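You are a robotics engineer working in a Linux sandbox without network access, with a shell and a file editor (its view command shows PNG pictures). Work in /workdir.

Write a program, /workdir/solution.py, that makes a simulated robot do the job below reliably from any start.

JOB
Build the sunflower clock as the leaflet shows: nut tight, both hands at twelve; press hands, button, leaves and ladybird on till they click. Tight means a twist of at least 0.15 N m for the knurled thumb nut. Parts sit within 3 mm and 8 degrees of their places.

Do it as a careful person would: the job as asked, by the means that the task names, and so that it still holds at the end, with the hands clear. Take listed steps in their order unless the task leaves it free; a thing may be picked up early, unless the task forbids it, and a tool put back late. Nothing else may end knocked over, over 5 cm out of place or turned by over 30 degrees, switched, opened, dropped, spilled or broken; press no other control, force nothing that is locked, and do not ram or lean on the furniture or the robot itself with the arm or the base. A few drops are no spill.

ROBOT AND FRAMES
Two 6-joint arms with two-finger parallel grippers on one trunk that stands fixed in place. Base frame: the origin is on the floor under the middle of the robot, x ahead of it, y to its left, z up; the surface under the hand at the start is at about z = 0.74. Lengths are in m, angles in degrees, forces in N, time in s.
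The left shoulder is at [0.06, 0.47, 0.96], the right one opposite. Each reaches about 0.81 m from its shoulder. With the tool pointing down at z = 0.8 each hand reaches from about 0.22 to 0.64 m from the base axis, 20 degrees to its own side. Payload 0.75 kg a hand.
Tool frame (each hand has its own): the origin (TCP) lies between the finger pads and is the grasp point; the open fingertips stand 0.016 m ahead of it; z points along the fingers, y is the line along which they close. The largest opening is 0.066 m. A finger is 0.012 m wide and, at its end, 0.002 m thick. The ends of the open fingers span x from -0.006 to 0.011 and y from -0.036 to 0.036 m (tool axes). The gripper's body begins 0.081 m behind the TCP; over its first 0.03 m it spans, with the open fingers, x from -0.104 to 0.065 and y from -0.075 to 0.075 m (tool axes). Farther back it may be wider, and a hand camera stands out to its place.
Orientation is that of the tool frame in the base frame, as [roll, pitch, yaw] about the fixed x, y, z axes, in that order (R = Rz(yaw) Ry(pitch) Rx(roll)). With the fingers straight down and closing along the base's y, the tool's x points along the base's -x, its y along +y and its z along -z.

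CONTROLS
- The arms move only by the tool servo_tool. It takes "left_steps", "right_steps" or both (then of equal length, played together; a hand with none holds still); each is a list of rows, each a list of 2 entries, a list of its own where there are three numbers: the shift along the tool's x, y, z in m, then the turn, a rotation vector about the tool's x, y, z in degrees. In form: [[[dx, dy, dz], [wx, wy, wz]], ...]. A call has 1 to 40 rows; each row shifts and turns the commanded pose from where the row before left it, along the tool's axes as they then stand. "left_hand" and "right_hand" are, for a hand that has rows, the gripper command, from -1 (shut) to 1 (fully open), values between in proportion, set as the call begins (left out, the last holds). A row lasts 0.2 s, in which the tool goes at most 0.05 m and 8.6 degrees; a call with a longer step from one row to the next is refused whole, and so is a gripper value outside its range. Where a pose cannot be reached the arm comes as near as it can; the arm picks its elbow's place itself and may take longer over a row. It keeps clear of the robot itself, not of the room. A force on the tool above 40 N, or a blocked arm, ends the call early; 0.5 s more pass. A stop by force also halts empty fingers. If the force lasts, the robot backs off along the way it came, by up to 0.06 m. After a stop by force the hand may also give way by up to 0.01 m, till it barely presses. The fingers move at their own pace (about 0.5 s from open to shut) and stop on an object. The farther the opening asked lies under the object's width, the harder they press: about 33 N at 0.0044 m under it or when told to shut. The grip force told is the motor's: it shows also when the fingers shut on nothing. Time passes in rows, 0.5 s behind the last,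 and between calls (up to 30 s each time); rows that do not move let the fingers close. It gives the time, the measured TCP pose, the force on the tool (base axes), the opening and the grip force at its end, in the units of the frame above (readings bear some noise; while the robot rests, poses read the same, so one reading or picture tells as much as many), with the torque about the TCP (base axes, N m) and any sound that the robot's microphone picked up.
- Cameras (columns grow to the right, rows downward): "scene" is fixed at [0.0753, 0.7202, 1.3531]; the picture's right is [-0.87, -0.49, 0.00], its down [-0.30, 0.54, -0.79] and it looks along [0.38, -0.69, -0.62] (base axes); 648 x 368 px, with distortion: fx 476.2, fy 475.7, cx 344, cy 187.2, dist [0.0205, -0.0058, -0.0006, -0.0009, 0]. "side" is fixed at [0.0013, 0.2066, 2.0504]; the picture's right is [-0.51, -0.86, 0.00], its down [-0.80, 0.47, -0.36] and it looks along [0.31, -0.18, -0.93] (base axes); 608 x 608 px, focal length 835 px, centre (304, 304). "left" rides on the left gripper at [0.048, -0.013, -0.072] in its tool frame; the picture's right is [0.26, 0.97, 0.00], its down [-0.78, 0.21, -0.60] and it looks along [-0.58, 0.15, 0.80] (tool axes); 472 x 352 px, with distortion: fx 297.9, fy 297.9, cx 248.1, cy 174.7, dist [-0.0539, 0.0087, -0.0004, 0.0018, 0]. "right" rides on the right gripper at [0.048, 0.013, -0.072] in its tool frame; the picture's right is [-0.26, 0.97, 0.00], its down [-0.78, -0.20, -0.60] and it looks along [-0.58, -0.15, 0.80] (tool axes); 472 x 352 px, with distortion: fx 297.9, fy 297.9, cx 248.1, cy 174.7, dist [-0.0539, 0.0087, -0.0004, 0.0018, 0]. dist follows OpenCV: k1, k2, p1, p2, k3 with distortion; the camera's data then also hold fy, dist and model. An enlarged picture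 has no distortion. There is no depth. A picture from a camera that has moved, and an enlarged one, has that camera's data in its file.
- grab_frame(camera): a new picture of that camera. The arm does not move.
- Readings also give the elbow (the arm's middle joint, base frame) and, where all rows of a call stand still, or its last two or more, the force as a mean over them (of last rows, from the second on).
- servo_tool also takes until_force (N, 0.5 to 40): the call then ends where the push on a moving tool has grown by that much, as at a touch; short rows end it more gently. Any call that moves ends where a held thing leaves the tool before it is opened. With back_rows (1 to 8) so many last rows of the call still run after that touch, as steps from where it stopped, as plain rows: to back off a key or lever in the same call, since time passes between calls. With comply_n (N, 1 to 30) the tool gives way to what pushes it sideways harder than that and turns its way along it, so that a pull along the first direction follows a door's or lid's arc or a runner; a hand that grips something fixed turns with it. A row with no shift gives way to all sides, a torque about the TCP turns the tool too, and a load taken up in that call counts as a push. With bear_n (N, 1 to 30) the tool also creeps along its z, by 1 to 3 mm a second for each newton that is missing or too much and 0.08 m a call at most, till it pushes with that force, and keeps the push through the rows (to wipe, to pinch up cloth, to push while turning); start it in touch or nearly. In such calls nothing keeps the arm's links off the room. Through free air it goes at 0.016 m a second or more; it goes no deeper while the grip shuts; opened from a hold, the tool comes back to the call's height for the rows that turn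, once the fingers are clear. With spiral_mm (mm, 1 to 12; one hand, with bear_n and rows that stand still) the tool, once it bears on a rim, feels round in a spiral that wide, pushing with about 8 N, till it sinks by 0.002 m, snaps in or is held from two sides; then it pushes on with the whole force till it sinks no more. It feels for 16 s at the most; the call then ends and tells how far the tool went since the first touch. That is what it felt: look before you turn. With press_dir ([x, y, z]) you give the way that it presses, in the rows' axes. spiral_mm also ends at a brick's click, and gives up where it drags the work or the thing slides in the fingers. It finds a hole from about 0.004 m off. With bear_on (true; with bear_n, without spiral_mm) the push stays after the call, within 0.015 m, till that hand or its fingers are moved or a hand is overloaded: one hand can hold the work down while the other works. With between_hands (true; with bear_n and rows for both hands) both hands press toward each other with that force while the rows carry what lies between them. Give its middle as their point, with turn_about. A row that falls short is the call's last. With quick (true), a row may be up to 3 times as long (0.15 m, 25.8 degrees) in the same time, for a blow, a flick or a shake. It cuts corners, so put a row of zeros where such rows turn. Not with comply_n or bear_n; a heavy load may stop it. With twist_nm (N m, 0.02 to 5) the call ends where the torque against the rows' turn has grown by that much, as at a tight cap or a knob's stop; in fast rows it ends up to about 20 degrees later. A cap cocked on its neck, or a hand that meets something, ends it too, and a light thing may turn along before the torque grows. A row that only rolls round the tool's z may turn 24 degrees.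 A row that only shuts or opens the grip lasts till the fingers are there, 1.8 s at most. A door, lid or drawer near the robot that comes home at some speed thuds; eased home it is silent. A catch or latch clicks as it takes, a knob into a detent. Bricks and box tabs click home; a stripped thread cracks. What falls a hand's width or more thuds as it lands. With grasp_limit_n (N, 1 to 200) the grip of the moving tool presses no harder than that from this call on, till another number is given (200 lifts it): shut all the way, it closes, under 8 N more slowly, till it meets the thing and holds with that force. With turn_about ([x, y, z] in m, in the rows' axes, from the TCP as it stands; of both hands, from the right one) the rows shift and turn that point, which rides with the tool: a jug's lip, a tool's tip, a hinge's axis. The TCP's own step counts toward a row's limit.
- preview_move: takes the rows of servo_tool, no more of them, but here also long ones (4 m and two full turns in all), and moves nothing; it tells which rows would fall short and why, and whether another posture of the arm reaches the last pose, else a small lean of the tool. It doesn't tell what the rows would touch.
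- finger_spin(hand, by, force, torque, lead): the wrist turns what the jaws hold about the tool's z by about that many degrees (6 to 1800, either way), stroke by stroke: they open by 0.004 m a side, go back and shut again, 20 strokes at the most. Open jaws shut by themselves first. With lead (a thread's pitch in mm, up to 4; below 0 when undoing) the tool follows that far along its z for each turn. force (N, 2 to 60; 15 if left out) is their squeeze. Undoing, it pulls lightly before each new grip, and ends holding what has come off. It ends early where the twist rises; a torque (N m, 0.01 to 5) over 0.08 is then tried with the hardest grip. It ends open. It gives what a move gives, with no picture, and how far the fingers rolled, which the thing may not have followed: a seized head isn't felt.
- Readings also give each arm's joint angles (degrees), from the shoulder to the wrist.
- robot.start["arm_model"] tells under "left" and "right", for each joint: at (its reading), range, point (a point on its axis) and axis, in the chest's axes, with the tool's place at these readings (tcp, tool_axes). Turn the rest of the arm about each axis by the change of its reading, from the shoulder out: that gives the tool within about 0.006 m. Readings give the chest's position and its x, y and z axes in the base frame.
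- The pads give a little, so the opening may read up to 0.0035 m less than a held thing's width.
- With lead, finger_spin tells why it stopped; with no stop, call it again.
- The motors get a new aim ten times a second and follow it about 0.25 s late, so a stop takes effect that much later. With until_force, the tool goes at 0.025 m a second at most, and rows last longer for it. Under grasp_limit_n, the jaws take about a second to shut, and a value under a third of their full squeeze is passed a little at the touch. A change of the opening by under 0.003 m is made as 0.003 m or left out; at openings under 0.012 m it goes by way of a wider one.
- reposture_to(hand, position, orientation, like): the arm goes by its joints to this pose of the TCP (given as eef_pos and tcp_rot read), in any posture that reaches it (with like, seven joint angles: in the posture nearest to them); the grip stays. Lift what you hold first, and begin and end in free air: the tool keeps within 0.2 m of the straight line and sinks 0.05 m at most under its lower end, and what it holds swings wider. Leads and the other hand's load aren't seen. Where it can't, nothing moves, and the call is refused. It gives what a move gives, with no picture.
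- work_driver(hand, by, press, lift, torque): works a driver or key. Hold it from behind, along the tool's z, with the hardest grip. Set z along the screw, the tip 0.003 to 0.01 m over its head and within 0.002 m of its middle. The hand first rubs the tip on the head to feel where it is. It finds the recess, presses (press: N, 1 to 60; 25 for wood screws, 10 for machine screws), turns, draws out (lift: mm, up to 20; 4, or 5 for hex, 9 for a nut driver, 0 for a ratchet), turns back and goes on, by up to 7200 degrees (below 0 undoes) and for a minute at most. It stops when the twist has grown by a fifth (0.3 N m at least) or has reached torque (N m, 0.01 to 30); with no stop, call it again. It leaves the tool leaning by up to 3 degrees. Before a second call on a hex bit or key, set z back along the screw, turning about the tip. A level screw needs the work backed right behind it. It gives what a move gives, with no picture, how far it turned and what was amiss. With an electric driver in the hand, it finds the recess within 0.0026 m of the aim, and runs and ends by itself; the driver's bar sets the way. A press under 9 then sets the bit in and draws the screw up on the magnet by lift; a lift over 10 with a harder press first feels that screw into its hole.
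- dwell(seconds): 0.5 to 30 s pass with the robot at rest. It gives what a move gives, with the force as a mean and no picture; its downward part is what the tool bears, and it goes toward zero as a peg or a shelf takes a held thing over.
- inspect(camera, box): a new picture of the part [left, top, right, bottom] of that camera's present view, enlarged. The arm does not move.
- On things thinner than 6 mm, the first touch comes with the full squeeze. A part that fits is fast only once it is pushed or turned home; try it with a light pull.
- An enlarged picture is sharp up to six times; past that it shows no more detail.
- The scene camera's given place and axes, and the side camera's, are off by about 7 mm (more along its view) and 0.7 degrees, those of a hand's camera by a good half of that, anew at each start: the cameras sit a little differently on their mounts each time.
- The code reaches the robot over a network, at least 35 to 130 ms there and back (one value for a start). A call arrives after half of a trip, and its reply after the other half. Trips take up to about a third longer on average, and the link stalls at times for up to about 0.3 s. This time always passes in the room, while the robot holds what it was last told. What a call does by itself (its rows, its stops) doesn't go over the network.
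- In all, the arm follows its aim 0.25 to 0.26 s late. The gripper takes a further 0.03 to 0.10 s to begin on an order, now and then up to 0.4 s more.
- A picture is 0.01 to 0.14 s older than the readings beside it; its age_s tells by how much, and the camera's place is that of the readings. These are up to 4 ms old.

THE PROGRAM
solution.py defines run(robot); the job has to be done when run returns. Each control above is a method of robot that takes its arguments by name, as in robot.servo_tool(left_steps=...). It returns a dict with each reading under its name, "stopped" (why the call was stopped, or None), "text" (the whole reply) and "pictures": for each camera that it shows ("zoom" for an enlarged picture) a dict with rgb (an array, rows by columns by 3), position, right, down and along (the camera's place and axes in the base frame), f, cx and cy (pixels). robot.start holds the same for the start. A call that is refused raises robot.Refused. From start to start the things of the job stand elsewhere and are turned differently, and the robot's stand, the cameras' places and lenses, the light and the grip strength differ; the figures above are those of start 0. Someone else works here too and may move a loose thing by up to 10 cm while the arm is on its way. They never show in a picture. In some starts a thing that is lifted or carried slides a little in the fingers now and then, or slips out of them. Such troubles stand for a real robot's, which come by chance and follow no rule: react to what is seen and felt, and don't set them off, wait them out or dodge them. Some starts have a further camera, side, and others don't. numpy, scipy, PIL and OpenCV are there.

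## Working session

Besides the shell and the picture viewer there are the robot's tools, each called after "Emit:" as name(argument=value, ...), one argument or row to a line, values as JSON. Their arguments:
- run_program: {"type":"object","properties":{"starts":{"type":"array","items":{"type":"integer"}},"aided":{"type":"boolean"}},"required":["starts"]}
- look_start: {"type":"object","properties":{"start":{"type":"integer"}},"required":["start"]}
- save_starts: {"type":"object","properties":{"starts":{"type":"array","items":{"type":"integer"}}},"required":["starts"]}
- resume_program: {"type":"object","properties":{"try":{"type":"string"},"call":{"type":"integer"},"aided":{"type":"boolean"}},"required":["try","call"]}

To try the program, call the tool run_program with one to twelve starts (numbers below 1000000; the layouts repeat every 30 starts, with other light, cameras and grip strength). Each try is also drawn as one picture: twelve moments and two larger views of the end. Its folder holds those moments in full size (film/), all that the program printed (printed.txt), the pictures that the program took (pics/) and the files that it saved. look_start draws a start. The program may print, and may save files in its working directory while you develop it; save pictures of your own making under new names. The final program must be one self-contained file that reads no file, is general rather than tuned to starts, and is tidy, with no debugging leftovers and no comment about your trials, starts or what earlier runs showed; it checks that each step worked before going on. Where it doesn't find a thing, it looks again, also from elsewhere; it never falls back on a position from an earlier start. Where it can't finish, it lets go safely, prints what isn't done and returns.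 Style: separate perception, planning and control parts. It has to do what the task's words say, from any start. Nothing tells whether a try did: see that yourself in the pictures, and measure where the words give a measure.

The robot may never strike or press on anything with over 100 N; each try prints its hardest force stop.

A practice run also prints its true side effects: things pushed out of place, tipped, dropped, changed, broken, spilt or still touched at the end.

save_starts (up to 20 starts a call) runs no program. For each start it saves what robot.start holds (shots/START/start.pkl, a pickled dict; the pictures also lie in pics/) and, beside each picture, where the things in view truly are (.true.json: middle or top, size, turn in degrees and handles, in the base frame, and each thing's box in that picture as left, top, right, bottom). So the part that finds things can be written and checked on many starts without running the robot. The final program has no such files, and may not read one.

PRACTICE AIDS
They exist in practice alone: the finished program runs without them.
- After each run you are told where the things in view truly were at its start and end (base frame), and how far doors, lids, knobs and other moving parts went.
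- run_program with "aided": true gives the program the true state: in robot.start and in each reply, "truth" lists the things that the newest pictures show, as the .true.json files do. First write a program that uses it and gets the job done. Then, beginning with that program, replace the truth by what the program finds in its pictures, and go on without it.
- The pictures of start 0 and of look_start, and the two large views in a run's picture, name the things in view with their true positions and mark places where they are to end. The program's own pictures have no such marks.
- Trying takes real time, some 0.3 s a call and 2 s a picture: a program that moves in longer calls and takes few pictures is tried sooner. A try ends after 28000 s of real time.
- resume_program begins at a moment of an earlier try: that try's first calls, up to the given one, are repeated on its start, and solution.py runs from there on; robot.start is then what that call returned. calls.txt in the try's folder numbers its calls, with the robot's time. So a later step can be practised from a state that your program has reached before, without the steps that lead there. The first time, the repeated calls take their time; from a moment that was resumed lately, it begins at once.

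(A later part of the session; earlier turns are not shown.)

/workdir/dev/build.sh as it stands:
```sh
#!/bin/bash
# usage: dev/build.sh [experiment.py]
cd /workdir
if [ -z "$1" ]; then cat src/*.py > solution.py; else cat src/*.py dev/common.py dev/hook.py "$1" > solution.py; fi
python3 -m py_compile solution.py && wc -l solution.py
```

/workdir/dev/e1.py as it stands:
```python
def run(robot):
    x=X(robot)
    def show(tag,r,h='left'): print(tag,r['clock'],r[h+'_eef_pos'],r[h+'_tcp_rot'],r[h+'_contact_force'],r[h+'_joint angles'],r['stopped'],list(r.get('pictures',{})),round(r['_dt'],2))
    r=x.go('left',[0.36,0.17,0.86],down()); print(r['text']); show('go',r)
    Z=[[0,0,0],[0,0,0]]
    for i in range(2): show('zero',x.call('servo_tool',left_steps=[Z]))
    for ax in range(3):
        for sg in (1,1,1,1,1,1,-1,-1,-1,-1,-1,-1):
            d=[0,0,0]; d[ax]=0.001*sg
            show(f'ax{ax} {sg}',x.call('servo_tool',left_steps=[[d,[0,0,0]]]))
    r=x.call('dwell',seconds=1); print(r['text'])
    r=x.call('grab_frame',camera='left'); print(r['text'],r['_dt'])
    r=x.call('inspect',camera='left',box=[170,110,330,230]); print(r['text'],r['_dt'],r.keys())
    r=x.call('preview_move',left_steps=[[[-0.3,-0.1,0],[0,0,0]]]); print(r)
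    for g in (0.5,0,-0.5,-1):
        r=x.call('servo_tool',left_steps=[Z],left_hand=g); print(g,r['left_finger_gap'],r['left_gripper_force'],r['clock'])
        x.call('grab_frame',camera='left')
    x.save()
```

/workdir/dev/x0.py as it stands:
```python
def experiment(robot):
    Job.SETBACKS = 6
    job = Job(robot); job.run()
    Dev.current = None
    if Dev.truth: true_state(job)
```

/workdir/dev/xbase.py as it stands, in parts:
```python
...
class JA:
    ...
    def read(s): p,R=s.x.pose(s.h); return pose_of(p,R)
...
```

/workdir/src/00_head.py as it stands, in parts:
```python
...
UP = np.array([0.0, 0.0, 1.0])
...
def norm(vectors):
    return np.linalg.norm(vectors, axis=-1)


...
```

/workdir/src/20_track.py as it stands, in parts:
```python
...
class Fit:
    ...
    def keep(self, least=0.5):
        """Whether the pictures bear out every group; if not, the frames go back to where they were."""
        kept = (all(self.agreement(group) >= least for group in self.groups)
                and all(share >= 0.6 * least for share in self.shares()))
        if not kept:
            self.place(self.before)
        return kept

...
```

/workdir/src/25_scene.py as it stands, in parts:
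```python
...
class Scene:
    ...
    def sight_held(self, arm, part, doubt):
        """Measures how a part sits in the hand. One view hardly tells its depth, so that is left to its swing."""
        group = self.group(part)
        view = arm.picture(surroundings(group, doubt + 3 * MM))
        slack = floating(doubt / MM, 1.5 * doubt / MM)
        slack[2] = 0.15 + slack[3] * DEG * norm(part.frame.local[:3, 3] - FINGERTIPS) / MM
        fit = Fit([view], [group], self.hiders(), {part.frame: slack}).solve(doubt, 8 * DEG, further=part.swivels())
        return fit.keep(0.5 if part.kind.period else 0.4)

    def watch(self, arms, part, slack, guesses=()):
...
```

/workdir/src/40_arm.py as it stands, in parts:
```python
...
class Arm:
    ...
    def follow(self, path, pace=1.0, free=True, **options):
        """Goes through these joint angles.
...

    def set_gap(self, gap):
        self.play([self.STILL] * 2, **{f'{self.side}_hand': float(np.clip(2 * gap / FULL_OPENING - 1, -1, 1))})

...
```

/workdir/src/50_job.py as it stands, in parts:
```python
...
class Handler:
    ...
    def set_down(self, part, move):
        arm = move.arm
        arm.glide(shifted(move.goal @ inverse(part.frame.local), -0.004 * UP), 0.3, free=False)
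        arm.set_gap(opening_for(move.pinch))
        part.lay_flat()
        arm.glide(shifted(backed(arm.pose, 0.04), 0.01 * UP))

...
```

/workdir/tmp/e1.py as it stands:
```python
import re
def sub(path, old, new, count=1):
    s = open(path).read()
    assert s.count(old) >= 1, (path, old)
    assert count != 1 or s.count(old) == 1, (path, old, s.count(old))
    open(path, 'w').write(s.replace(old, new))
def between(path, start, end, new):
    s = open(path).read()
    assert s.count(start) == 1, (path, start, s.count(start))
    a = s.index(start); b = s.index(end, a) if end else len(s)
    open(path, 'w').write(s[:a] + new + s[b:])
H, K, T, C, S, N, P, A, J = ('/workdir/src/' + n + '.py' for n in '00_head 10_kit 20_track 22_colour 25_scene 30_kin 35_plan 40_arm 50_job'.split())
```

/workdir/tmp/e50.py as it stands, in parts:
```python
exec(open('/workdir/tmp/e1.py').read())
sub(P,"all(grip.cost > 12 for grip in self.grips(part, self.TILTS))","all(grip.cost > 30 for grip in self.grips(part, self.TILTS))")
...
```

```bash
cd /workdir; grep -n 'STOP' runs/044_start*/log.txt | grep -v torque | cut -c1-420; n=$(grep -n 'STOP' runs/044_start2092/log.txt | grep -v torque | grep -i force | head -1 | cut -d: -f1); sed -n "$((n-25)),$((n+14))p" runs/044_start2092/log.txt | cut -c1-260
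```

```text
runs/044_start2062/log.txt:524:[749]   . servo_ r 38 {'twist_nm': 0.25} t 904.70 F [0.6, 0.1, -1.2]  M [0.12, -0.05, -0.02] gap 0.00 STOP stopped in row 27 (right hand): the held thing left the tool; the commanded pose is now the measured one stopped in row 27 (right hand): the held thing left the tool; the commanded pose is now the measured one
runs/044_start2092/log.txt:1055:[1647]   . servo_ l 2 {'left_hand': 0.18} t 1821.40 F [0.0, 0.2, -0.3] [-4.09, 4.59, 20.22] M [-0.04, 0.0, 0.04] gap 32.40 STOP stopped in row 1 (left hand): the force on the tool passed its limit at 40 N (the readings are from after the stop); the commanded pose is now the measured one stops so far: 1, the hardest at 40 N | stopped in row 1 (left hand): the force on the tool passed it
[1622]   . servo_ l 1  t 1800.40 F [1.3, -0.7, 0.3]  M [0.02, -0.01, 0.05] gap 38.70  
[1623]   . servo_ l 1  t 1801.20 F [-0.6, -0.3, -0.8] [0.16, -0.43, 0.11] M [0.01, -0.02, -0.02] gap 38.70  
[1624]   . servo_ l 1  t 1802.00 F [0.3, -0.2, 0.0] [0.24, -0.2, -0.13] M [-0.01, 0.01, 0.02] gap 38.70  
[1625]   . servo_ l 1  t 1802.80 F [0.7, -0.2, -0.3] [0.25, -0.04, -0.1] M [0.02, -0.03, 0.01] gap 38.70  
[1626]   . servo_ l 1  t 1803.50 F [-0.2, -0.2, -0.2] [-0.24, -0.45, 0.09] M [-0.04, -0.02, 0.02] gap 38.70  
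[1627]   . servo_ l 1  t 1804.30 F [0.7, 0.0, -0.1] [-0.12, -0.13, -0.43] M [0.0, -0.02, 0.01] gap 38.70  
[1628]   . servo_ l 1  t 1805.10 F [1.1, 0.7, 0.0] [-0.02, 0.43, 0.11] M [-0.04, -0.02, -0.01] gap 38.70  
[1629]   . servo_ l 1  t 1805.90 F [-0.7, 0.7, 0.0] [-0.38, 0.33, 0.25] M [-0.04, -0.01, -0.03] gap 38.70  
[1630]   . servo_ l 1  t 1806.70 F [-0.9, 0.5, 0.0]  M [-0.03, -0.01, -0.01] gap 38.70  
[1631]   . servo_ l 1  t 1807.40 F [-0.7, 0.1, 0.1] [-0.31, 0.36, -0.09] M [-0.01, 0.01, -0.03] gap 38.70  
[1632]   . servo_ l 1  t 1808.20 F [-1.2, 1.2, 0.5] [0.0, 0.38, 0.05] M [-0.03, -0.03, -0.03] gap 38.70  
[1633]   . servo_ l 1  t 1809.00 F [0.0, 0.7, 0.2] [0.06, 0.1, 0.31] M [0.0, 0.0, -0.04] gap 38.70  
[1633]    settled [ 0.3 -2.6  1.8] 0.8
[1635]   ~ sight_leaf 0.73 tries 1
[1636]   . servo_ l 2 {'left_hand': -1.0, 'grasp_limit_n': 200} t 1811.40 F [-0.9, 1.3, 1.4] [-0.28, 0.91, 0.55] M [-0.1, -0.01, 0.05] gap 18.60  
[1638]   ? FAILED sight_leaf 0.44 tries 3
[1639]   . servo_ l 2  t 1813.70 F [3.0, -2.6, -2.3]  M [-0.07, -0.1, -0.02] gap 18.30  
[1641]   ~ sight_held_leaf 0.57 tries 15
[1641]    hold [ 2.4  1.5 -0.2  0.  -1.7 -1.1] gap 18.3
[1642]   . repost l 0 {'hand': 'left', 'position': [0.24115611956877708, 0.2353757844828417, 0.8085925525999237], 'orientation': [-178.79194429705186, 38.10656546436175, -72.08147042197068], 'like': [58.655270000900735, 31.625689645706803, 0.0, 105.11279404971
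[1643]   . servo_ l 4  t 1817.80 F [-1.3, 1.9, 1.0]  M [0.08, 0.05, 0.05] gap 18.30  
[1645]   ~ sight_held_leaf 0.52 tries 14
[1645]    hold [ 2.4  1.3 -0.4 -0.7 -1.2 -1.2] gap 18.3
[1645] >> set_down leaf pair left tilt 40 cost 17.3
[1646]   . servo_ l 2  t 1820.60 F [-3.6, 4.3, 19.4]  M [0.06, -0.01, 0.11] gap 18.60  
[1647]   . servo_ l 2 {'left_hand': 0.18} t 1821.40 F [0.0, 0.2, -0.3] [-4.09, 4.59, 20.22] M [-0.04, 0.0, 0.04] gap 32.40 STOP stopped in row 1 (left hand): the force on the tool passed its limit at 40 N (the readings are from after the stop); the commanded p
[1648]   . servo_ l 2  t 1822.40 F [0.6, 0.4, -2.2]  M [-0.07, -0.03, -0.04] gap 31.80  stops so far: 1, the hardest at 40 N
[1650]   ~ sight_leaf 0.75 tries 2
[1650] >> take leaf pair left tilt 0 cost 1.5
[1651]   . repost l 0 {'hand': 'left', 'position': [0.2946812580943585, 0.23712093446164245, 0.8123036488223668], 'orientation': [-179.0301688324179, 38.82306905848025, -83.65471538656514], 'like': [55.569268145657986, 33.99348790495179, 0.0, 99.77319059507798
[1652]   . servo_ l 40  t 1833.20 F [0.3, -1.4, 1.5]  M [0.07, 0.06, -0.02] gap 31.80  stops so far: 1, the hardest at 40 N
[1653]   . servo_ l 2 {'left_hand': 0.18} t 1834.30 F [-1.3, 1.5, 1.3] [-0.4, 0.66, 1.17] M [-0.1, -0.07, -0.01] gap 38.70  stops so far: 1, the hardest at 40 N
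[1655]   ~ sight_leaf 0.79 tries 1
[1656]   . servo_ l 6  t 1837.30 F [0.2, -1.2, 1.7]  M [0.16, 0.07, -0.01] gap 38.70  stops so far: 1, the hardest at 40 N
[1657]   . servo_ l 1  t 1838.10 F [1.4, 0.2, -1.2]  M [-0.01, 0.06, 0.01] gap 38.70  stops so far: 1, the hardest at 40 N
[1657]    settled [ 0.6 -0.3 -2.3] 0.1
[1659]   ~ sight_leaf 0.75 tries 1
[1660]   . servo_ l 3  t 1840.40 F [-0.1, -0.2, 6.8]  M [0.11, -0.01, 0.03] gap 38.70  stops so far: 1, the hardest at 40 N
[1661]   . servo_ l 1  t 1841.20 F [-2.2, 1.1, 4.0]  M [0.14, -0.01, 0.04] gap 38.40  stops so far: 1, the hardest at 40 N
[1662]   . servo_ l 1  t 1842.00 F [-0.3, 0.6, -0.1]  M [0.11, 0.1, -0.04] gap 38.70  stops so far: 1, the hardest at 40 N
```

```bash
cd /workdir; cat > tmp/f44.py <<'E'
import re,glob,collections,numpy as np,sys
D=collections.defaultdict(list)
for f in sorted(glob.glob('runs/04[04]_start*/log.txt')) if len(sys.argv)<2 else sorted(glob.glob(f'runs/{sys.argv[1]}_start*/log.txt')):
    ctx='';k=0
    for l in open(f):
        m=re.match(r'\[(\d+)\] >> (\w+)(.*)',l)
        if m: ctx=m[2]; what=m[3].strip(); k=0; continue
        m=re.match(r'\[(\d+)\]   \. servo_ (\w) (\d+) (\{.*?\})? t [\d.]+ F \[(.*?)\]',l)
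        if m:
            k+=1
            F=np.array(eval(m[5])); opt=m[4] or ''
            kind='press' if 'bear_n' in opt else 'grip' if 'grasp' in opt else 'gap' if '_hand' in opt else 'twist' if 'twist' in opt else 'move'
            D[(ctx,kind, k if ctx=='set_down' else 0)].append((np.linalg.norm(F),f.split('/')[1],m[1],what))
for k,v in sorted(D.items()):
    a=np.array([x[0] for x in v]); 
    print(k,len(a),np.percentile(a,[50,90,99,100]).round(1), sorted(v)[-1][1:])
print(sorted(D[('set_down','move',1)])[-14:])
E
python3 tmp/f44.py
```

```text
Traceback (most recent call last):
  File "/workdir/tmp/f44.py", line 13, in <module>
    D[(ctx,kind, k if ctx=='set_down' else 0)].append((np.linalg.norm(F),f.split('/')[1],m[1],what))
                                                                                              ^^^^
NameError: name 'what' is not defined
```

```bash
cd /workdir; sed -i "s/ctx='';k=0/ctx='';k=0;what=''/" tmp/f44.py; python3 tmp/f44.py
```

```text
('', 'gap', 0) 80 [1.6 3.8 6.7 6.8] ('040_start94', '1', '')
('aim', 'move', 0) 2062 [ 2.7  6.4  9.1 10.7] ('044_start2152', '693', '')
('drag', 'gap', 0) 16 [1.9 3.4 4.7 4.9] ('044_start2002', '815', 'hour hand right tilt 42 cost 1.0')
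('drag', 'move', 0) 73 [ 2.6 14.5 17.9 18.8] ('044_start2062', '802', 'hour hand right tilt 42 cost 1.0')
('let_go', 'gap', 0) 53 [1.5 3.5 6.3 6.5] ('044_start142', '817', 'right')
('let_go', 'move', 0) 75 [2.6 4.2 5.1 6.2] ('044_start2122', '810', 'right')
('lower', 'gap', 0) 6 [4.2 6.5 6.7 6.7] ('044_start2032', '1149', '')
('lower', 'grip', 0) 6 [4.8 7.4 8.4 8.5] ('044_start2032', '1151', '')
('lower', 'move', 0) 158 [ 6.   9.7 13.9 15. ] ('044_start142', '1435', '')
('lower', 'press', 0) 90 [21.5 23.2 33.8 34.9] ('040_start85', '1120', '')
('post_lookout', 'gap', 0) 187 [1.1 2.4 3.4 4.7] ('040_start85', '1171', 'left leaf pair')
('post_lookout', 'move', 0) 187 [2.1 2.7 3.1 3.2] ('044_start2182', '339', 'right large petal ring')
('push_from_above', 'gap', 0) 2 [2.4 2.9 3.1 3.1] ('040_start85', '1150', '')
('push_from_above', 'move', 0) 7 [2.9 4.6 5.5 5.6] ('040_start85', '1167', '')
('push_from_above', 'press', 0) 1 [21.5 21.5 21.5 21.5] ('040_start85', '1168', '')
('release', 'gap', 0) 181 [ 2.5  5.6  8.3 10.9] ('040_start85', '539', '')
('release', 'move', 0) 221 [3.1 3.9 4.7 5. ] ('044_start2092', '970', '')
('set_down', 'gap', 2) 92 [ 5.2 11.5 13.  15.5] ('040_start99', '248', 'button right tilt 0 cost 0.8')
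('set_down', 'gap', 4) 1 [1.8 1.8 1.8 1.8] ('044_start2032', '1301', 'leaf pair left tilt 40 cost 16.7')
('set_down', 'move', 1) 92 [10.1 16.8 20.2 20.8] ('040_start101', '287', 'ladybird left tilt 0 cost 1.3')
('set_down', 'move', 3) 92 [3.1 5.9 8.1 8.7] ('040_start98', '1331', 'ladybird right tilt 25 cost 3.3')
('set_down', 'move', 5) 1 [1.7 1.7 1.7 1.7] ('044_start2032', '1302', 'leaf pair left tilt 40 cost 16.7')
('set_down', 'move', 6) 1 [2.6 2.6 2.6 2.6] ('044_start2032', '1303', 'leaf pair left tilt 40 cost 16.7')
('stroke', 'gap', 0) 201 [2.4 4.6 5.6 7. ] ('040_start102', '688', '')
('stroke', 'grip', 0) 201 [ 3.2  6.1  8.7 10. ] ('040_start97', '704', '')
('stroke', 'move', 0) 868 [ 2.8  6.3  9.1 10. ] ('040_start102', '644', '')
('stroke', 'twist', 0) 201 [2.1 4.3 5.3 5.6] ('044_start2092', '1078', '')
('survey', 'gap', 0) 70 [2.5 3.6 4.1 4.2] ('040_start98', '14', '')
('survey', 'move', 0) 671 [4.3 7.3 8.5 9.3] ('040_start100', '350', '')
('take', 'gap', 0) 319 [ 1.8  2.9  7.  10.3] ('040_start102', '900', 'minute hand left tilt 0 cost 6.2')
('take', 'grip', 0) 294 [2.6 6.  8.6 9. ] ('040_start65', '266', 'stalk left tilt 0 cost 1.8')
('take', 'move', 0) 2433 [ 2.4  4.8  8.2 10.6] ('040_start85', '430', 'seed disc right tilt 46 cost 14.7')
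[(np.float64(16.11614097729354), '044_start2122', '1028', 'hour hand right tilt 15 cost 4.0'), (np.float64(16.408839081421938), '044_start142', '295', 'ladybird left tilt 0 cost 0.7'), (np.float64(16.427111736394806), '044_start2182', '246', 'thumb nut right tilt 0 cost 0.7'), (np.float64(16.501515081955354), '044_start2152', '1493', 'leaf pair left tilt 46 cost 17.0'), (np.float64(16.85259623915556), '044_start2122', '281', 'ladybird left tilt 0 cost 0.7'), (np.float64(16.86475615003075), '044_start2092', '284', 'thumb nut right tilt 0 cost 0.7'), (np.float64(17.04435390385919), '044_start2032', '264', 'thumb nut right tilt 0 cost 0.7'), (np.float64(17.102339021315185), '044_start2122', '252', 'thumb nut right tilt 0 cost 0.7'), (np.float64(17.15021865749822), '044_start142', '264', 'thumb nut right tilt 0 cost 0.7'), (np.float64(17.409480176042017), '040_start101', '259', 'button right tilt 0 cost 0.7'), (np.float64(18.433936096232948), '044_start2152', '261', 'thumb nut right tilt 0 cost 0.7'), (np.float64(19.251233726699184), '044_start2002', '242', 'thumb nut right tilt 0 cost 0.7'), (np.float64(20.194306128213466), '044_start2092', '1646', 'leaf pair left tilt 40 cost 17.3'), (np.float64(20.752349264601346), '040_start101', '287', 'ladybird left tilt 0 cost 1.3')]
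```

```bash
cd /workdir; for r in 2032 2092 2152; do echo == $r; n=$(grep -n '!!' runs/044_start$r/log.txt | head -1 | cut -d: -f1); sed -n "$((n-14)),$((n+10))p" runs/044_start$r/log.txt | cut -c1-170; done
```

```text
== 2032
[1279]   . servo_ l 4  t 1487.00 F [0.0, -1.4, 1.3]  M [0.13, 0.04, 0.03] gap 38.90  
[1279]    settled [ 0.  -0.3  0.5] 0.4
[1281]   ~ sight_leaf 0.72 tries 1
[1282]   . servo_ l 2 {'left_hand': -1.0, 'grasp_limit_n': 200} t 1489.30 F [0.8, -2.4, 6.1] [0.86, -2.55, 4.73] M [0.05, 0.05, 0.04] gap 18.50  
[1284]   ? FAILED sight_leaf 0.47 tries 3
[1285]   . servo_ l 2  t 1491.60 F [1.0, -2.4, -3.3]  M [-0.09, -0.09, -0.02] gap 18.50  
[1287]   ? FAILED sight_held_leaf 0.50 tries 15
[1289]   ~ sight_held_leaf 0.53 tries 14
[1289]    hold [ 2.1  0.3 -0.7 -0.2 -1.7 -1.2] gap 18.5
[1290]   . repost l 0 {'hand': 'left', 'position': [0.24251607739299808, 0.23895160917180064, 0.8007241033616139], 'orientation': [-178.50610666163962, 39.28887574507593,
[1291]   . servo_ l 4  t 1497.60 F [-1.6, 2.1, 1.3]  M [-0.08, 0.0, 0.02] gap 18.50  
[1293]   ? FAILED sight_held_leaf 0.49 tries 15
[1295]   ? FAILED sight_held_leaf 0.50 tries 15
[1295]    hold [ 2.1  0.3 -0.7 -0.2 -1.7 -1.2] gap 18.4
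[1295] !! setback relay the leaf pair has slid
[1296]    truth stalk [312.89   8.17 740.  ] -167.00 tilt 0 mine [313.04   4.76 740.  ] -166.84
[1296]    truth leaf pair [ -32.62 -265.29   17.  ] 75.0 tilt 2 age 0 mine [ 8.7   0.24 19.89] -12.4 141.8
[1296] >> let_go left
[1297]   . servo_ l 6  t 1503.60 F [-1.1, 2.7, 1.6]  M [0.09, 0.08, 0.03] gap 18.40  
[1297] >> set_down leaf pair left tilt 40 cost 16.7
[1298]   . servo_ l 3  t 1504.80 F [-3.4, 3.8, 15.0]  M [-0.08, -0.04, -0.03] gap 18.40  
[1299]   . servo_ l 2 {'left_hand': 0.18} t 1505.70 F [-3.2, 3.3, 10.4] [-2.87, 4.09, 11.06] M [-0.03, 0.01, 0.03] gap 39.20  
[1300]   . servo_ l 2  t 1506.70 F [0.5, -0.6, -2.5]  M [-0.06, -0.04, -0.05] gap 39.40  
[1301]   . servo_ l 2 {'left_hand': 0.5} t 1507.60 F [0.0, 0.2, -1.8] [-0.09, 0.4, -2.29] M [-0.03, -0.07, -0.03] gap 49.30  
[1302]   . servo_ l 1  t 1508.30 F [0.1, -1.7, -0.1]  M [0.11, 0.04, -0.02] gap 49.30  
== 2092
[345] >> set_down stalk left tilt 0 cost 1.8
[346]   . servo_ l 2  t 340.40 F [-3.5, 3.8, 3.2]  M [-0.02, -0.13, -0.01] gap 27.60  
[347]   . servo_ l 2 {'left_hand': 0.45} t 341.60 F [-1.7, 2.7, 1.3] [-1.92, 2.69, 1.88] M [0.07, 0.07, 0.03] gap 47.40  
[348]   . servo_ l 3  t 342.70 F [0.2, -1.0, -2.9]  M [-0.08, -0.01, 0.02] gap 47.40  
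[350]   ~ sight_stalk 0.83 tries 1
[350] >> take large petal ring left tilt 0 cost 0.0
[351]   . repost l 0 {'hand': 'left', 'position': [0.311327228979554, 0.07334657716751636, 0.8222107674630592], 'orientation': [178.84368336246337, -0.520398452386108, 10
[352]   . servo_ l 24  t 350.60 F [1.1, -0.4, 2.0]  M [0.06, 0.14, 0.05] gap 47.40  
[353]   . servo_ l 2 {'left_hand': 0.94} t 351.80 F [0.9, 0.3, 1.4] [0.56, -0.35, 1.77] M [0.09, 0.11, 0.03] gap 63.60  
[355]   ~ sight_large 0.94 tries 1
[358]   . servo_ l 6  t 356.50 F [0.3, 0.4, 1.5]  M [0.04, 0.1, 0.01] gap 63.60  
[358]    settled [ 1.3 -0.7 -0. ] 0.5
[360]   ? FAILED sight_large 0.03 tries 3
[362]   ? FAILED sight_large 0.07 tries 3
[362] !! setback take the large petal ring is lost from sight
[363]    truth stalk [317.89   9.17 740.  ] -167.00 tilt 0 mine [318.93   4.76 740.  ] -167.52
[363] >> let_go left
[364]   . servo_ l 2 {'left_hand': 1.0} t 360.30 F [0.5, -0.6, 1.7] [0.36, -0.08, 1.51] M [0.05, 0.09, 0.01] gap 63.60  
[365]   . servo_ l 1  t 361.20 F [0.6, -1.1, -3.9]  M [-0.01, -0.01, -0.04] gap 63.60  
[366]   . servo_ l 3  t 362.40 F [0.8, -0.9, -2.5]  M [-0.07, -0.07, -0.01] gap 63.60  
[366] >> let_go right
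[367]   . servo_ r 2 {'right_hand': 0.63} t 363.40 F [1.8, 0.1, 1.1] [0.86, -0.15, 0.46] M [-0.02, 0.12, 0.03] gap 54.00  
[368]   . servo_ r 1  t 364.20 F [-1.3, 0.6, -0.8]  M [-0.05, 0.06, 0.0] gap 54.00  
[369]   . servo_ r 1  t 364.90 F [1.0, -0.4, -0.1]  M [-0.03, -0.01, -0.01] gap 54.00  
[369] >> survey
== 2152
[1016] >> set_down hour hand right tilt 25 cost 5.7
[1017]   . servo_ r 2  t 1188.70 F [-4.8, -5.7, 12.8]  M [-0.19, 0.18, 0.07] gap 15.30  
[1018]   . servo_ r 2 {'right_hand': 0.09} t 1189.90 F [-2.3, -3.4, 5.7] [-2.9, -3.32, 7.12] M [-0.17, 0.12, 0.03] gap 36.70  
[1019]   . servo_ r 2  t 1190.90 F [-0.1, -0.4, -3.1]  M [0.09, -0.1, -0.09] gap 36.30  
[1021]   ~ sight_hour 0.96 tries 1
[1021] >> take hour hand right tilt 0 cost 0.8
[1022]   . repost r 0 {'hand': 'right', 'position': [0.3056710435975817, -0.1484011556620224, 0.8076912806522212], 'orientation': [-177.15789575831906, 21.89857774728758,
[1023]   . servo_ r 16  t 1196.70 F [0.2, 1.1, 1.1]  M [-0.11, 0.09, 0.0] gap 36.30  
[1024]   . servo_ r 2 {'right_hand': 0.09} t 1197.60 F [-0.2, 0.7, 1.7] [0.34, 0.78, 2.01] M [-0.09, 0.12, 0.0] gap 36.30  
[1026]   ~ sight_hour 0.91 tries 1
[1029]   . servo_ r 6  t 1201.70 F [-1.4, 0.2, 1.1]  M [-0.03, -0.04, 0.04] gap 36.30  
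[1029]    settled [-1.1 -0.1 -1.6] 0.5
[1031]   ? FAILED sight_hour 0.00 tries 3
[1033]   ? FAILED sight_hour 0.04 tries 3
[1033] !! setback take the hour hand is lost from sight
[1034]    truth stalk [324.86   5.4  740.  ] -166.00 tilt 0 mine [323.6    3.64 740.  ] -166.36
[1034] >> let_go left
[1035]   . servo_ l 2 {'left_hand': 1.0} t 1205.10 F [0.1, 0.5, -1.0] [-0.09, -0.01, -0.17] M [-0.03, -0.03, -0.02] gap 65.90  
[1036]   . servo_ l 1  t 1205.90 F [-1.9, -0.1, -0.9]  M [0.06, -0.07, -0.02] gap 65.90  
[1037]   . servo_ l 1  t 1206.60 F [-0.8, 0.2, -1.5]  M [0.05, -0.1, -0.03] gap 65.90  
[1037] >> let_go right
[1038]   . servo_ r 2 {'right_hand': 0.4} t 1207.80 F [-1.4, -1.0, 0.7] [-1.31, -1.9, 0.82] M [0.12, -0.08, -0.03] gap 46.20  
[1039]   . servo_ r 1  t 1208.50 F [0.4, 0.7, -4.1]  M [0.11, -0.04, -0.08] gap 46.20  
[1040]   . servo_ r 4  t 1209.90 F [0.2, 0.5, -2.7]  M [0.07, -0.01, -0.01] gap 46.20  
[1040] >> survey
```

```bash
cd /workdir; ls runs/044_start2032/ov | grep -E '^12(8|9)' ; python3 - <<'E'
import cv2,glob,numpy as np
fs=[f for f in sorted(glob.glob('/workdir/runs/044_start2032/ov/*')) if 1280<=int(f.split('/')[-1][:4])<=1295][:6]
ims=[cv2.imread(f) for f in fs]
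while len(ims)<6: ims.append(ims[-1]*0)
cv2.imwrite('/workdir/tmp/a.png',np.vstack([np.hstack(ims[:3]),np.hstack(ims[3:])]))
E
```

```text
1281_0177_sight_leaf.jpg
1284_0178_sight_leaf.jpg
1287_0179_sight_held_leaf.jpg
1289_0180_sight_held_leaf.jpg
1293_0181_sight_held_leaf.jpg
1295_0182_sight_held_leaf.jpg
```

View /workdir/tmp/a.png

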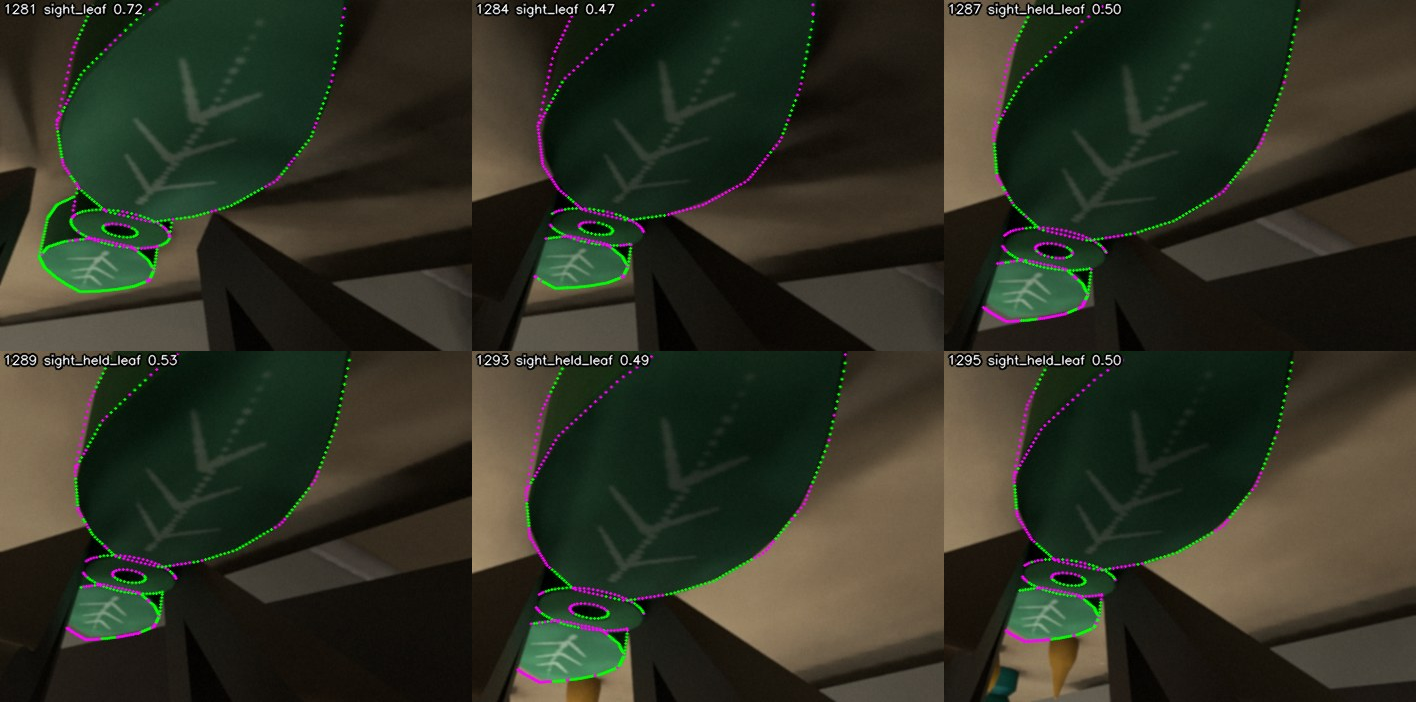

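```bash
cd /workdir; for r in runs/044_start*; do echo $r; awk '/>> relay leaf/{p=1} />> post_lookout/{p=0} p' $r/log.txt | grep -E '>> take|sight_held|hold \[|set_down' | cut -c8-70 | tr '\n' ';' | sed 's/sight_held_leaf//g; s/tries [0-9]*//g; s/  */ /g' | cut -c1-600; echo; done; grep -h 'sight_held' runs/04[04]_start*/log.txt | awk '{f=($2=="?"); n=f?$4:$3; v=f?$5:$4; print n, v}' | sort -k1,1 -k2,2n | awk '{a[$1]=a[$1]" "$2; c[$1]++} END{for(k in a) print k, c[k], substr(a[k],1,90)}'
```

```text
runs/044_start142
>> take leaf pair left tilt 40 cost 15.8; ~ 0.54 ; hold [ 1.2 0.7 -0.4 0.6 -1. -0.5] gap 18.5; ~ 0.52 ; hold [ 1.4 0.8 -0.7 -0.1 -0.6 -0.6] gap 18.5;>> set_down leaf pair left tilt 40 cost 15.8;>> take leaf pair left tilt 0 cost 1.5; ~ 0.56 ; hold [-0.2 0.2 -0.3 3. 1. -0.1] gap 18.5; ~ 0.56 ; hold [-0.4 0.2 -0.6 3.3 1.4 -0.3] gap 18.5;

runs/044_start2002
>> take leaf pair left tilt 46 cost 17.1; ? FAILED 0.49 ; ~ 0.51 ; hold [ 2.6 1.3 -0.4 0.4 -0.1 -0.8] gap 18.4; ~ 0.51 ; hold [ 2.5 1.2 -0.4 0.4 -0.1 -0.8] gap 18.4;>> set_down leaf pair left tilt 46 cost 17.1;>> take leaf pair left tilt 0 cost 1.5; ~ 0.55 ; hold [-0.2 0.3 -0.1 3.1 0.9 -0.2] gap 18.4; ~ 0.55 ; hold [-0.2 0.4 -0.2 3.9 1.4 -0.3] gap 18.4;

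runs/044_start2032
>> take leaf pair left tilt 40 cost 16.7; ? FAILED 0.50 ; ~ 0.53 ; hold [ 2.1 0.3 -0.7 -0.2 -1.7 -1.2] gap 18.5; ? FAILED 0.49 ; ? FAILED 0.50 ; hold [ 2.1 0.3 -0.7 -0.2 -1.7 -1.2] gap 18.4;>> set_down leaf pair left tilt 40 cost 16.7;>> take leaf pair left tilt 40 cost 18.2; ~ 0.52 ; hold [-0.3 -0.7 0.1 -1.3 -1.2 -0.1] gap 18.5; ? FAILED 0.49 ; ~ 0.51 ; hold [-0.5 -0.8 0.2 -2.2 -1.3 -0.2] gap 18.5;>> set_down leaf pair left tilt 40 cost 18.2;>> take leaf pair left tilt 0 cost 1.5; ~ 0.53 ; hold [-0.2 0.3 -0.1 2.8 0.7 -0.1] gap 18.5; ~ 0.52 ; hold [-0.3 0.2 -0.5 4.2 1.2 -0.3] gap 18.4;

runs/044_start2062
>> take leaf pair left tilt 46 cost 16.2; ~ 0.58 ; hold [ 1. 0.5 -0.1 -0.1 -0.7 -0.6] gap 19.2; ~ 0.60 ; hold [ 0.9 0.4 -0.3 -0.4 -0.3 -0.6] gap 19.2;>> set_down leaf pair left tilt 46 cost 16.2;>> take leaf pair left tilt 0 cost 1.5; ~ 0.70 ; hold [-0.4 -0.2 -0.6 0.4 0.7 -0.3] gap 19.2; ~ 0.72 ; hold [-0.6 -0.1 -0.8 1.1 1.1 -0.4] gap 19.2;

runs/044_start2092
>> take leaf pair left tilt 40 cost 17.3; ~ 0.57 ; hold [ 2.4 1.5 -0.2 0. -1.7 -1.1] gap 18.3; ~ 0.52 ; hold [ 2.4 1.3 -0.4 -0.7 -1.2 -1.2] gap 18.3;>> set_down leaf pair left tilt 40 cost 17.3;>> take leaf pair left tilt 0 cost 1.5; ~ 0.53 ; hold [-0.2 0.3 -0.2 3.7 0.7 0. ] gap 18.6; ~ 0.57 ; hold [-0.5 0.6 -0.3 4.6 2.8 -1.2] gap 18.3;

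runs/044_start2122
>> take leaf pair left tilt 40 cost 16.1; ~ 0.65 ; hold [ 0.8 0.4 -0.2 0.6 -1.5 -0.3] gap 18.2; ~ 0.52 ; hold [ 0.4 0. -0.3 -0.2 -0.9 -0.7] gap 18.2;>> set_down leaf pair left tilt 40 cost 16.1;>> take leaf pair left tilt 0 cost 1.5; ~ 0.65 ; hold [-0.2 0.1 -0.3 2.5 1.1 -0.2] gap 18.5; ~ 0.64 ; hold [-0.4 -0.1 -0.7 2.6 1.4 -0.4] gap 18.5;

runs/044_start2152
>> take leaf pair left tilt 46 cost 17.0; ~ 0.60 ; hold [ 0.5 0.3 -0.3 0.2 -0.3 -0.6] gap 18.9; ~ 0.62 ; hold [ 1.2 0.5 -0.5 0. -0.4 -0.8] gap 18.9;>> set_down leaf pair left tilt 46 cost 17.0;>> take leaf pair left tilt 0 cost 1.5; ~ 0.73 ; hold [ 0.1 -0. -0.2 -0.5 -0.3 -0.1] gap 18.9; ~ 0.63 ; hold [ 0.2 -0. -0.3 -0.9 -0.4 -0.1] gap 18.9;

runs/044_start2182
>> take leaf pair left tilt 46 cost 15.0; ~ 0.62 ; hold [ 0. -0.5 -0.2 0.8 -0. -1.1] gap 18.9; ~ 0.61 ; hold [ 0.1 -0.5 -0.2 0.6 0.1 -1.2] gap 18.9;>> set_down leaf pair left tilt 46 cost 15.0;>> take leaf pair left tilt 0 cost 1.5; ~ 0.74 ; hold [-0.1 0.1 -0.2 0.6 0.3 -0. ] gap 19.2; ~ 0.69 ; hold [-0.4 0. -0.6 1.5 0.9 -0.1] gap 19.2;

sight_held_hour 62  0.67 0.67 0.70 0.71 0.71 0.72 0.72 0.73 0.74 0.76 0.77 0.77 0.78 0.79 0.79 0.79 0.79 0.80
sight_held_seed 54  0.54 0.61 0.62 0.62 0.63 0.66 0.66 0.66 0.67 0.67 0.67 0.68 0.68 0.68 0.68 0.68 0.68 0.69
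sight_held_minute 42  0.74 0.77 0.79 0.79 0.79 0.79 0.80 0.80 0.81 0.81 0.82 0.83 0.83 0.83 0.83 0.83 0.83 0.84
sight_held_ladybird 72  0.56 0.60 0.62 0.63 0.63 0.63 0.63 0.64 0.65 0.65 0.65 0.65 0.66 0.66 0.68 0.68 0.68 0.68
sight_held_button 68  0.78 0.79 0.79 0.81 0.82 0.83 0.83 0.83 0.84 0.84 0.86 0.86 0.86 0.87 0.87 0.87 0.87 0.88
sight_held_stalk 41  0.38 0.52 0.52 0.56 0.61 0.61 0.61 0.62 0.63 0.64 0.64 0.64 0.66 0.67 0.68 0.69 0.70 0.70
sight_held_large 40  0.83 0.84 0.84 0.85 0.85 0.85 0.85 0.85 0.86 0.86 0.86 0.86 0.87 0.87 0.87 0.87 0.87 0.87
sight_held_thumb 64  0.57 0.60 0.62 0.62 0.62 0.62 0.64 0.66 0.66 0.67 0.67 0.67 0.67 0.67 0.67 0.67 0.68 0.68
sight_held_numbered 43  0.78 0.79 0.79 0.79 0.80 0.80 0.80 0.80 0.80 0.80 0.80 0.80 0.80 0.81 0.81 0.81 0.81 0.82
sight_held_leaf 64  0.49 0.49 0.49 0.50 0.50 0.51 0.51 0.51 0.52 0.52 0.52 0.52 0.52 0.53 0.53 0.53 0.53 0.54
```

```bash
cd /workdir; cat > tmp/f45.py <<'E'
import re,glob,collections,numpy as np,sys
D=collections.defaultdict(list)
for f in sorted(glob.glob('runs/03[6-9]_start*/log.txt')+glob.glob('runs/04[04]_start*/log.txt')):
    for l in open(f):
        m=re.match(r'\[(\d+)\]\s+(~|\? FAILED) (\S+) ([\d. ]+) tries',l)
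        if m:
            v=[float(x) for x in m[4].split()]
            D[m[3]].append((min(v[:1]),m[2]!='~',f.split('/')[1],m[1],v))
for k,v in sorted(D.items()):
    ok=np.array([x[0] for x in v if not x[1]]); bad=sorted(x[0] for x in v if x[1])
    if len(ok): print(f'{k:28s}',len(ok),np.percentile(ok,[0,2,10,50]).round(2),'fails',len(bad),bad[-12:])
E
python3 tmp/f45.py; grep -n 'def keep' -A14 src/20_track.py; grep -n 'def agreement' -A14 src/20_track.py
```

```text
calibrate_f                  256 [0.87 0.91 0.94 0.97] fails 0 []
sight_button                 462 [0.55 0.68 0.75 0.9 ] fails 7 [0.0, 0.0, 0.0, 0.07, 0.44, 0.44, 0.5]
sight_held_button            204 [0.74 0.78 0.82 0.9 ] fails 0 []
sight_held_hour              182 [0.53 0.67 0.71 0.82] fails 5 [0.27, 0.29, 0.43, 0.44, 0.48]
sight_held_ladybird          194 [0.52 0.56 0.62 0.71] fails 2 [0.41, 0.44]
sight_held_large             114 [0.83 0.83 0.85 0.88] fails 2 [0.21, 0.27]
sight_held_leaf              163 [0.51 0.52 0.55 0.69] fails 5 [0.49, 0.49, 0.49, 0.5, 0.5]
sight_held_minute            140 [0.56 0.67 0.76 0.85] fails 0 []
sight_held_numbered          119 [0.73 0.77 0.79 0.83] fails 4 [0.16, 0.17, 0.27, 0.27]
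sight_held_seed              163 [0.54 0.62 0.67 0.72] fails 2 [0.24, 0.27]
sight_held_stalk             129 [0.5  0.53 0.61 0.73] fails 6 [0.27, 0.38, 0.47, 0.49, 0.5, 0.5]
sight_held_thumb             187 [0.57 0.6  0.66 0.71] fails 2 [0.09, 0.13]
sight_hour                   428 [0.55 0.62 0.79 0.91] fails 5 [0.0, 0.0, 0.03, 0.04, 0.46]
sight_ladybird               419 [0.5  0.53 0.67 0.86] fails 11 [0.35, 0.36, 0.37, 0.38, 0.43, 0.43, 0.47, 0.47, 0.48, 0.5, 0.5]
sight_large                  240 [0.65 0.73 0.78 0.94] fails 6 [0.03, 0.03, 0.04, 0.04, 0.05, 0.07]
sight_leaf                   352 [0.5  0.53 0.63 0.79] fails 4 [0.44, 0.47, 0.49, 0.49]
sight_minute                 289 [0.54 0.65 0.75 0.88] fails 2 [0.0, 0.22]
sight_numbered               249 [0.56 0.61 0.72 0.91] fails 2 [0.31, 0.33]
sight_seed                   352 [0.5  0.56 0.67 0.82] fails 8 [0.0, 0.02, 0.05, 0.16, 0.37, 0.42, 0.46, 0.49]
sight_stalk                  3372 [0.47 0.61 0.72 0.87] fails 57 [0.41, 0.42, 0.44, 0.44, 0.45, 0.45, 0.45, 0.47, 0.48, 0.49, 0.49, 0.5]
sight_thumb                  412 [0.5  0.52 0.58 0.72] fails 28 [0.44, 0.44, 0.47, 0.48, 0.48, 0.48, 0.49, 0.49, 0.49, 0.5, 0.5, 0.5]
watch_button+stalk           370 [0.38 0.71 0.83 0.92] fails 18 [0.28, 0.28, 0.28, 0.28, 0.32, 0.33, 0.4, 0.41, 0.42, 0.53, 0.55, 0.56]
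watch_hour+stalk             1354 [0.29 0.55 0.68 0.8 ] fails 33 [0.35, 0.35, 0.36, 0.37, 0.37, 0.39, 0.4, 0.42, 0.43, 0.43, 0.43, 0.48]
watch_ladybird+stalk         608 [0.43 0.64 0.74 0.86] fails 12 [0.2, 0.26, 0.31, 0.32, 0.33, 0.33, 0.37, 0.39, 0.4, 0.4, 0.42, 0.44]
watch_large+stalk            389 [0.33 0.8  0.82 0.86] fails 10 [0.32, 0.42, 0.82, 0.82, 0.85, 0.85, 0.85, 0.85, 0.85, 0.85]
watch_leaf+stalk             451 [0.38 0.5  0.6  0.71] fails 2 [0.4, 0.73]
watch_minute+stalk           1171 [0.51 0.67 0.74 0.81] fails 6 [0.54, 0.54, 0.56, 0.57, 0.58, 0.58]
watch_numbered+stalk         334 [0.27 0.67 0.73 0.79] fails 4 [0.27, 0.37, 0.8, 0.8]
watch_seed+stalk             608 [0.56 0.63 0.68 0.75] fails 2 [0.23, 0.23]
watch_thumb+stalk            1127 [0.48 0.56 0.61 0.7 ] fails 3 [0.24, 0.26, 0.39]
306:    def keep(self, least=0.5):
307-        """Whether the pictures bear out every group; if not, the frames go back to where they were."""
308-        kept = (all(self.agreement(group) >= least for group in self.groups)
309-                and all(share >= 0.6 * least for share in self.shares()))
310-        if not kept:
311-            self.place(self.before)
312-        return kept
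313-
314-    @staticmethod
315-    def place(poses):
316-        for frame, pose in poses.items():
317-            frame.local = pose
300:    def agreement(self, group):
301-        """How well the views bear the group out; little where they hardly show it."""
302-        shares, counts = np.array([self.support(group, view) for view in self.views]).T
303-        weights = np.minimum(counts, 100)
304-        return shares @ weights / max(weights.sum(), 20)
305-
306-    def keep(self, least=0.5):
307-        """Whether the pictures bear out every group; if not, the frames go back to where they were."""
308-        kept = (all(self.agreement(group) >= least for group in self.groups)
309-                and all(share >= 0.6 * least for share in self.shares()))
310-        if not kept:
311-            self.place(self.before)
312-        return kept
313-
314-    @staticmethod
```

```bash
cd /workdir; for f in runs/03[6-9]_start*/log.txt runs/04[04]_start*/log.txt; do grep -B4 '!!' $f | grep -E 'FAILED|!!' | cut -c1-90 | sed 's/tries [0-9]*//; s/? FAILED//' | tr '\n' ' ' | sed "s/\(!! [^[]*\)/\1\n/g" | sed "s|^|$(echo $f | cut -d/ -f2) |; s/  */ /g" | grep '!!' ; done | cut -c1-220
```

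```text
036_start61 [362] sight_held_numbered 0.16 [364] sight_held_numbered 0.17 [364] !! setback step the numbered petal ring has slid 
036_start61 [947] sight_held_hour 0.27 [949] sight_held_hour 0.29 [949] !! setback step the hour hand has slid 
036_start62 [556] sight_thumb 0.00 [558] sight_thumb 0.02 [558] !! setback take the thumb nut is lost from sight 
036_start62 [900] sight_held_hour 0.43 [902] sight_held_hour 0.44 [902] !! setback step the hour hand has slid 
036_start66 [615] sight_held_thumb 0.09 [617] sight_held_thumb 0.13 [617] !! setback step the thumb nut has slid 
036_start67 [597] sight_thumb 0.00 [599] sight_thumb 0.00 [599] !! setback take the thumb nut is lost from sight 
036_start67 [1335] sight_held_ladybird 0.41 [1337] sight_held_ladybird 0.44 [1337] !! setback step the ladybird has slid 
036_start68 [477] sight_seed 0.02 [479] sight_seed 0.16 [479] !! setback take the seed disc is not where it was 
036_start69 [315] sight_large 0.05 [317] sight_large 0.03 [317] !! setback take the large petal ring is lost from sight 
037_start66 [619] sight_thumb 0.00 [621] sight_thumb 0.00 [621] !! setback take the thumb nut is lost from sight 
037_start74 [354] !! setback step the large petal ring is not to be seen 
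037_start74 [612] !! setback step the large petal ring is not to be seen 
037_start74 [904] !! setback step the large petal ring is not to be seen 
037_start74 [1156] !! setback step the large petal ring is not to be seen 
037_start74 [1454] !! setback step the large petal ring is not to be seen 
037_start74 [1750] !! setback step the large petal ring is not to be seen 
037_start77 [275] sight_large 0.04 [277] sight_large 0.04 [277] !! setback take the large petal ring is lost from sight 
037_start77 [663] !! setback step a move has ended early 
037_start79 [781] sight_hour 0.00 [783] sight_hour 0.03 [783] !! setback take the hour hand is lost from sight 
037_start80 [243] !! setback place_stalk a move has ended early 
037_start82 [288] sight_stalk 0.07 [290] sight_stalk 0.09 [290] !! setback take the stalk is not where it was 
037_start82 [686] sight_held_seed 0.24 [688] sight_held_seed 0.27 [688] !! setback step the seed disc has slid 
038_start83 [903] sight_minute 0.00 [905] sight_minute 0.22 [905] !! setback take the minute hand is not where it was 
038_start84 [211] sight_thumb 0.01 [213] sight_thumb 0.02 [213] !! setback take the thumb nut is lost from sight 
038_start85 [292] sight_stalk 0.34 [294] sight_stalk 0.34 [294] !! setback step the stalk is not where it was 
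038_start86 [317] sight_held_stalk 0.50 [319] sight_held_stalk 0.47 [319] !! setback place_stalk the stalk has slid 
038_start86 [523] sight_held_stalk 0.49 [525] sight_held_stalk 0.50 [525] !! setback place_stalk the stalk has slid 
038_start86 [792] sight_held_large 0.21 [794] sight_held_large 0.27 [794] !! setback relay the large petal ring has slid 
038_start86 [1260] !! setback step a move has ended early 
038_start88 [255] sight_button 0.00 [257] sight_button 0.00 [257] !! setback take the button is lost from sight 
039_start16 [573] !! setback step the hour hand is not home 
039_start16 [931] !! setback step the hour hand is not home 
039_start16 [1286] !! setback step the hour hand is not home 
039_start16 [1656] !! setback step the minute hand is not home 
039_start16 [2012] !! setback step the minute hand is not home 
039_start16 [2369] !! setback step the minute hand is not home 
039_start37 [533] !! setback step the hour hand is not home 
039_start37 [907] !! setback step the hour hand is not home 
039_start37 [1261] !! setback step the hour hand is not home 
039_start37 [1652] !! setback step the minute hand is not home 
039_start37 [2020] !! setback step the minute hand is not home 
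039_start37 [2399] !! setback step the minute hand is not home 
039_start61 [224] !! setback relay a move has ended early 
039_start61 [642] !! setback step the hour hand is not home 
039_start61 [1025] !! setback step the hour hand is not home 
039_start61 [1402] !! setback step the hour hand is not home 
039_start61 [1764] !! setback step the minute hand is not home 
039_start61 [2116] !! setback step the minute hand is not home 
039_start61 [2490] !! setback step the minute hand is not home 
039_start63 [581] !! setback step the hour hand is not home 
039_start63 [965] !! setback step the hour hand is not home 
039_start63 [1336] !! setback step the hour hand is not home 
039_start63 [1732] !! setback step the minute hand is not home 
039_start63 [2108] !! setback step the minute hand is not home 
039_start63 [2476] !! setback step the minute hand is not home 
039_start65 [539] !! setback step the hour hand is not home 
039_start65 [906] !! setback step the hour hand is not home 
039_start65 [1276] !! setback step the hour hand is not home 
039_start65 [1694] !! setback step the minute hand is not home 
039_start65 [2050] !! setback step the minute hand is not home 
039_start65 [2433] !! setback step the minute hand is not home 
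039_start69 [571] !! setback step the hour hand is not home 
039_start69 [933] !! setback step the hour hand is not home 
039_start69 [1281] !! setback step the hour hand is not home 
039_start69 [1697] !! setback step the minute hand is not home 
039_start69 [2042] !! setback step the minute hand is not home 
039_start69 [2414] !! setback step the minute hand is not home 
039_start72 [490] !! setback step the hour hand is not home 
039_start72 [853] !! setback step the hour hand is not home 
039_start72 [1220] !! setback step the hour hand is not home 
039_start72 [1584] !! setback step the minute hand is not home 
039_start72 [1941] !! setback step the minute hand is not home 
039_start72 [2293] !! setback step the minute hand is not home 
039_start72 [2808] !! setback take the fingers have missed the ladybird 
039_start85 [557] !! setback step the hour hand is not home 
039_start85 [922] !! setback step the hour hand is not home 
039_start85 [1293] !! setback step the hour hand is not home 
039_start85 [1657] !! setback step the minute hand is not home 
039_start85 [2030] !! setback step the minute hand is not home 
039_start85 [2420] !! setback step the minute hand is not home 
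040_start100 [242] sight_button 0.00 [244] sight_button 0.07 [244] !! setback take the button is lost from sight 
040_start101 [414] !! setback step a move has ended early 
040_start96 [443] sight_seed 0.00 [445] sight_seed 0.05 [445] !! setback take the seed disc is not where it was 
040_start98 [213] sight_thumb 0.00 [215] sight_thumb 0.00 [215] !! setback take the thumb nut is lost from sight 
044_start2032 [1293] sight_held_leaf 0.49 [1295] sight_held_leaf 0.50 [1295] !! setback relay the leaf pair has slid 
044_start2092 [360] sight_large 0.03 [362] sight_large 0.07 [362] !! setback take the large petal ring is lost from sight 
044_start2152 [1031] sight_hour 0.00 [1033] sight_hour 0.04 [1033] !! setback take the hour hand is lost from sight 
```

```bash
cd /workdir; cat > tmp/e51.py <<'E'
exec(open('/workdir/tmp/e1.py').read())
sub(S,"""        return fit.keep(0.5 if part.kind.period else 0.4)
""","""        faint_edges = not part.kind.period or 'green' in part.kind.colours
        return fit.keep(0.4 if faint_edges else 0.5)
""")
sub(A,"""    def set_gap(self, gap):
""","""    def ease(self):
        \"\"\"Stops pushing against what the hand touches.\"\"\"
        self.follow([self.joints], free=False)

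    def set_gap(self, gap):
""")
sub(J,"""-0.004 * UP), 0.3, free=False)
""","""-0.004 * UP), 0.3, free=False)
        arm.ease()
""")
E
python3 tmp/e51.py; diff -r old/src_k src; dev/build.sh dev/x0.py
```

```text
diff -r old/src_k/25_scene.py src/25_scene.py
366c366,367
<         return fit.keep(0.5 if part.kind.period else 0.4)
---
>         faint_edges = not part.kind.period or 'green' in part.kind.colours
>         return fit.keep(0.4 if faint_edges else 0.5)
diff -r old/src_k/40_arm.py src/40_arm.py
246a247,250
>     def ease(self):
>         """Stops pushing against what the hand touches."""
>         self.follow([self.joints], free=False)
> 
diff -r old/src_k/50_job.py src/50_job.py
128a129
>         arm.ease()
2680 solution.py
```

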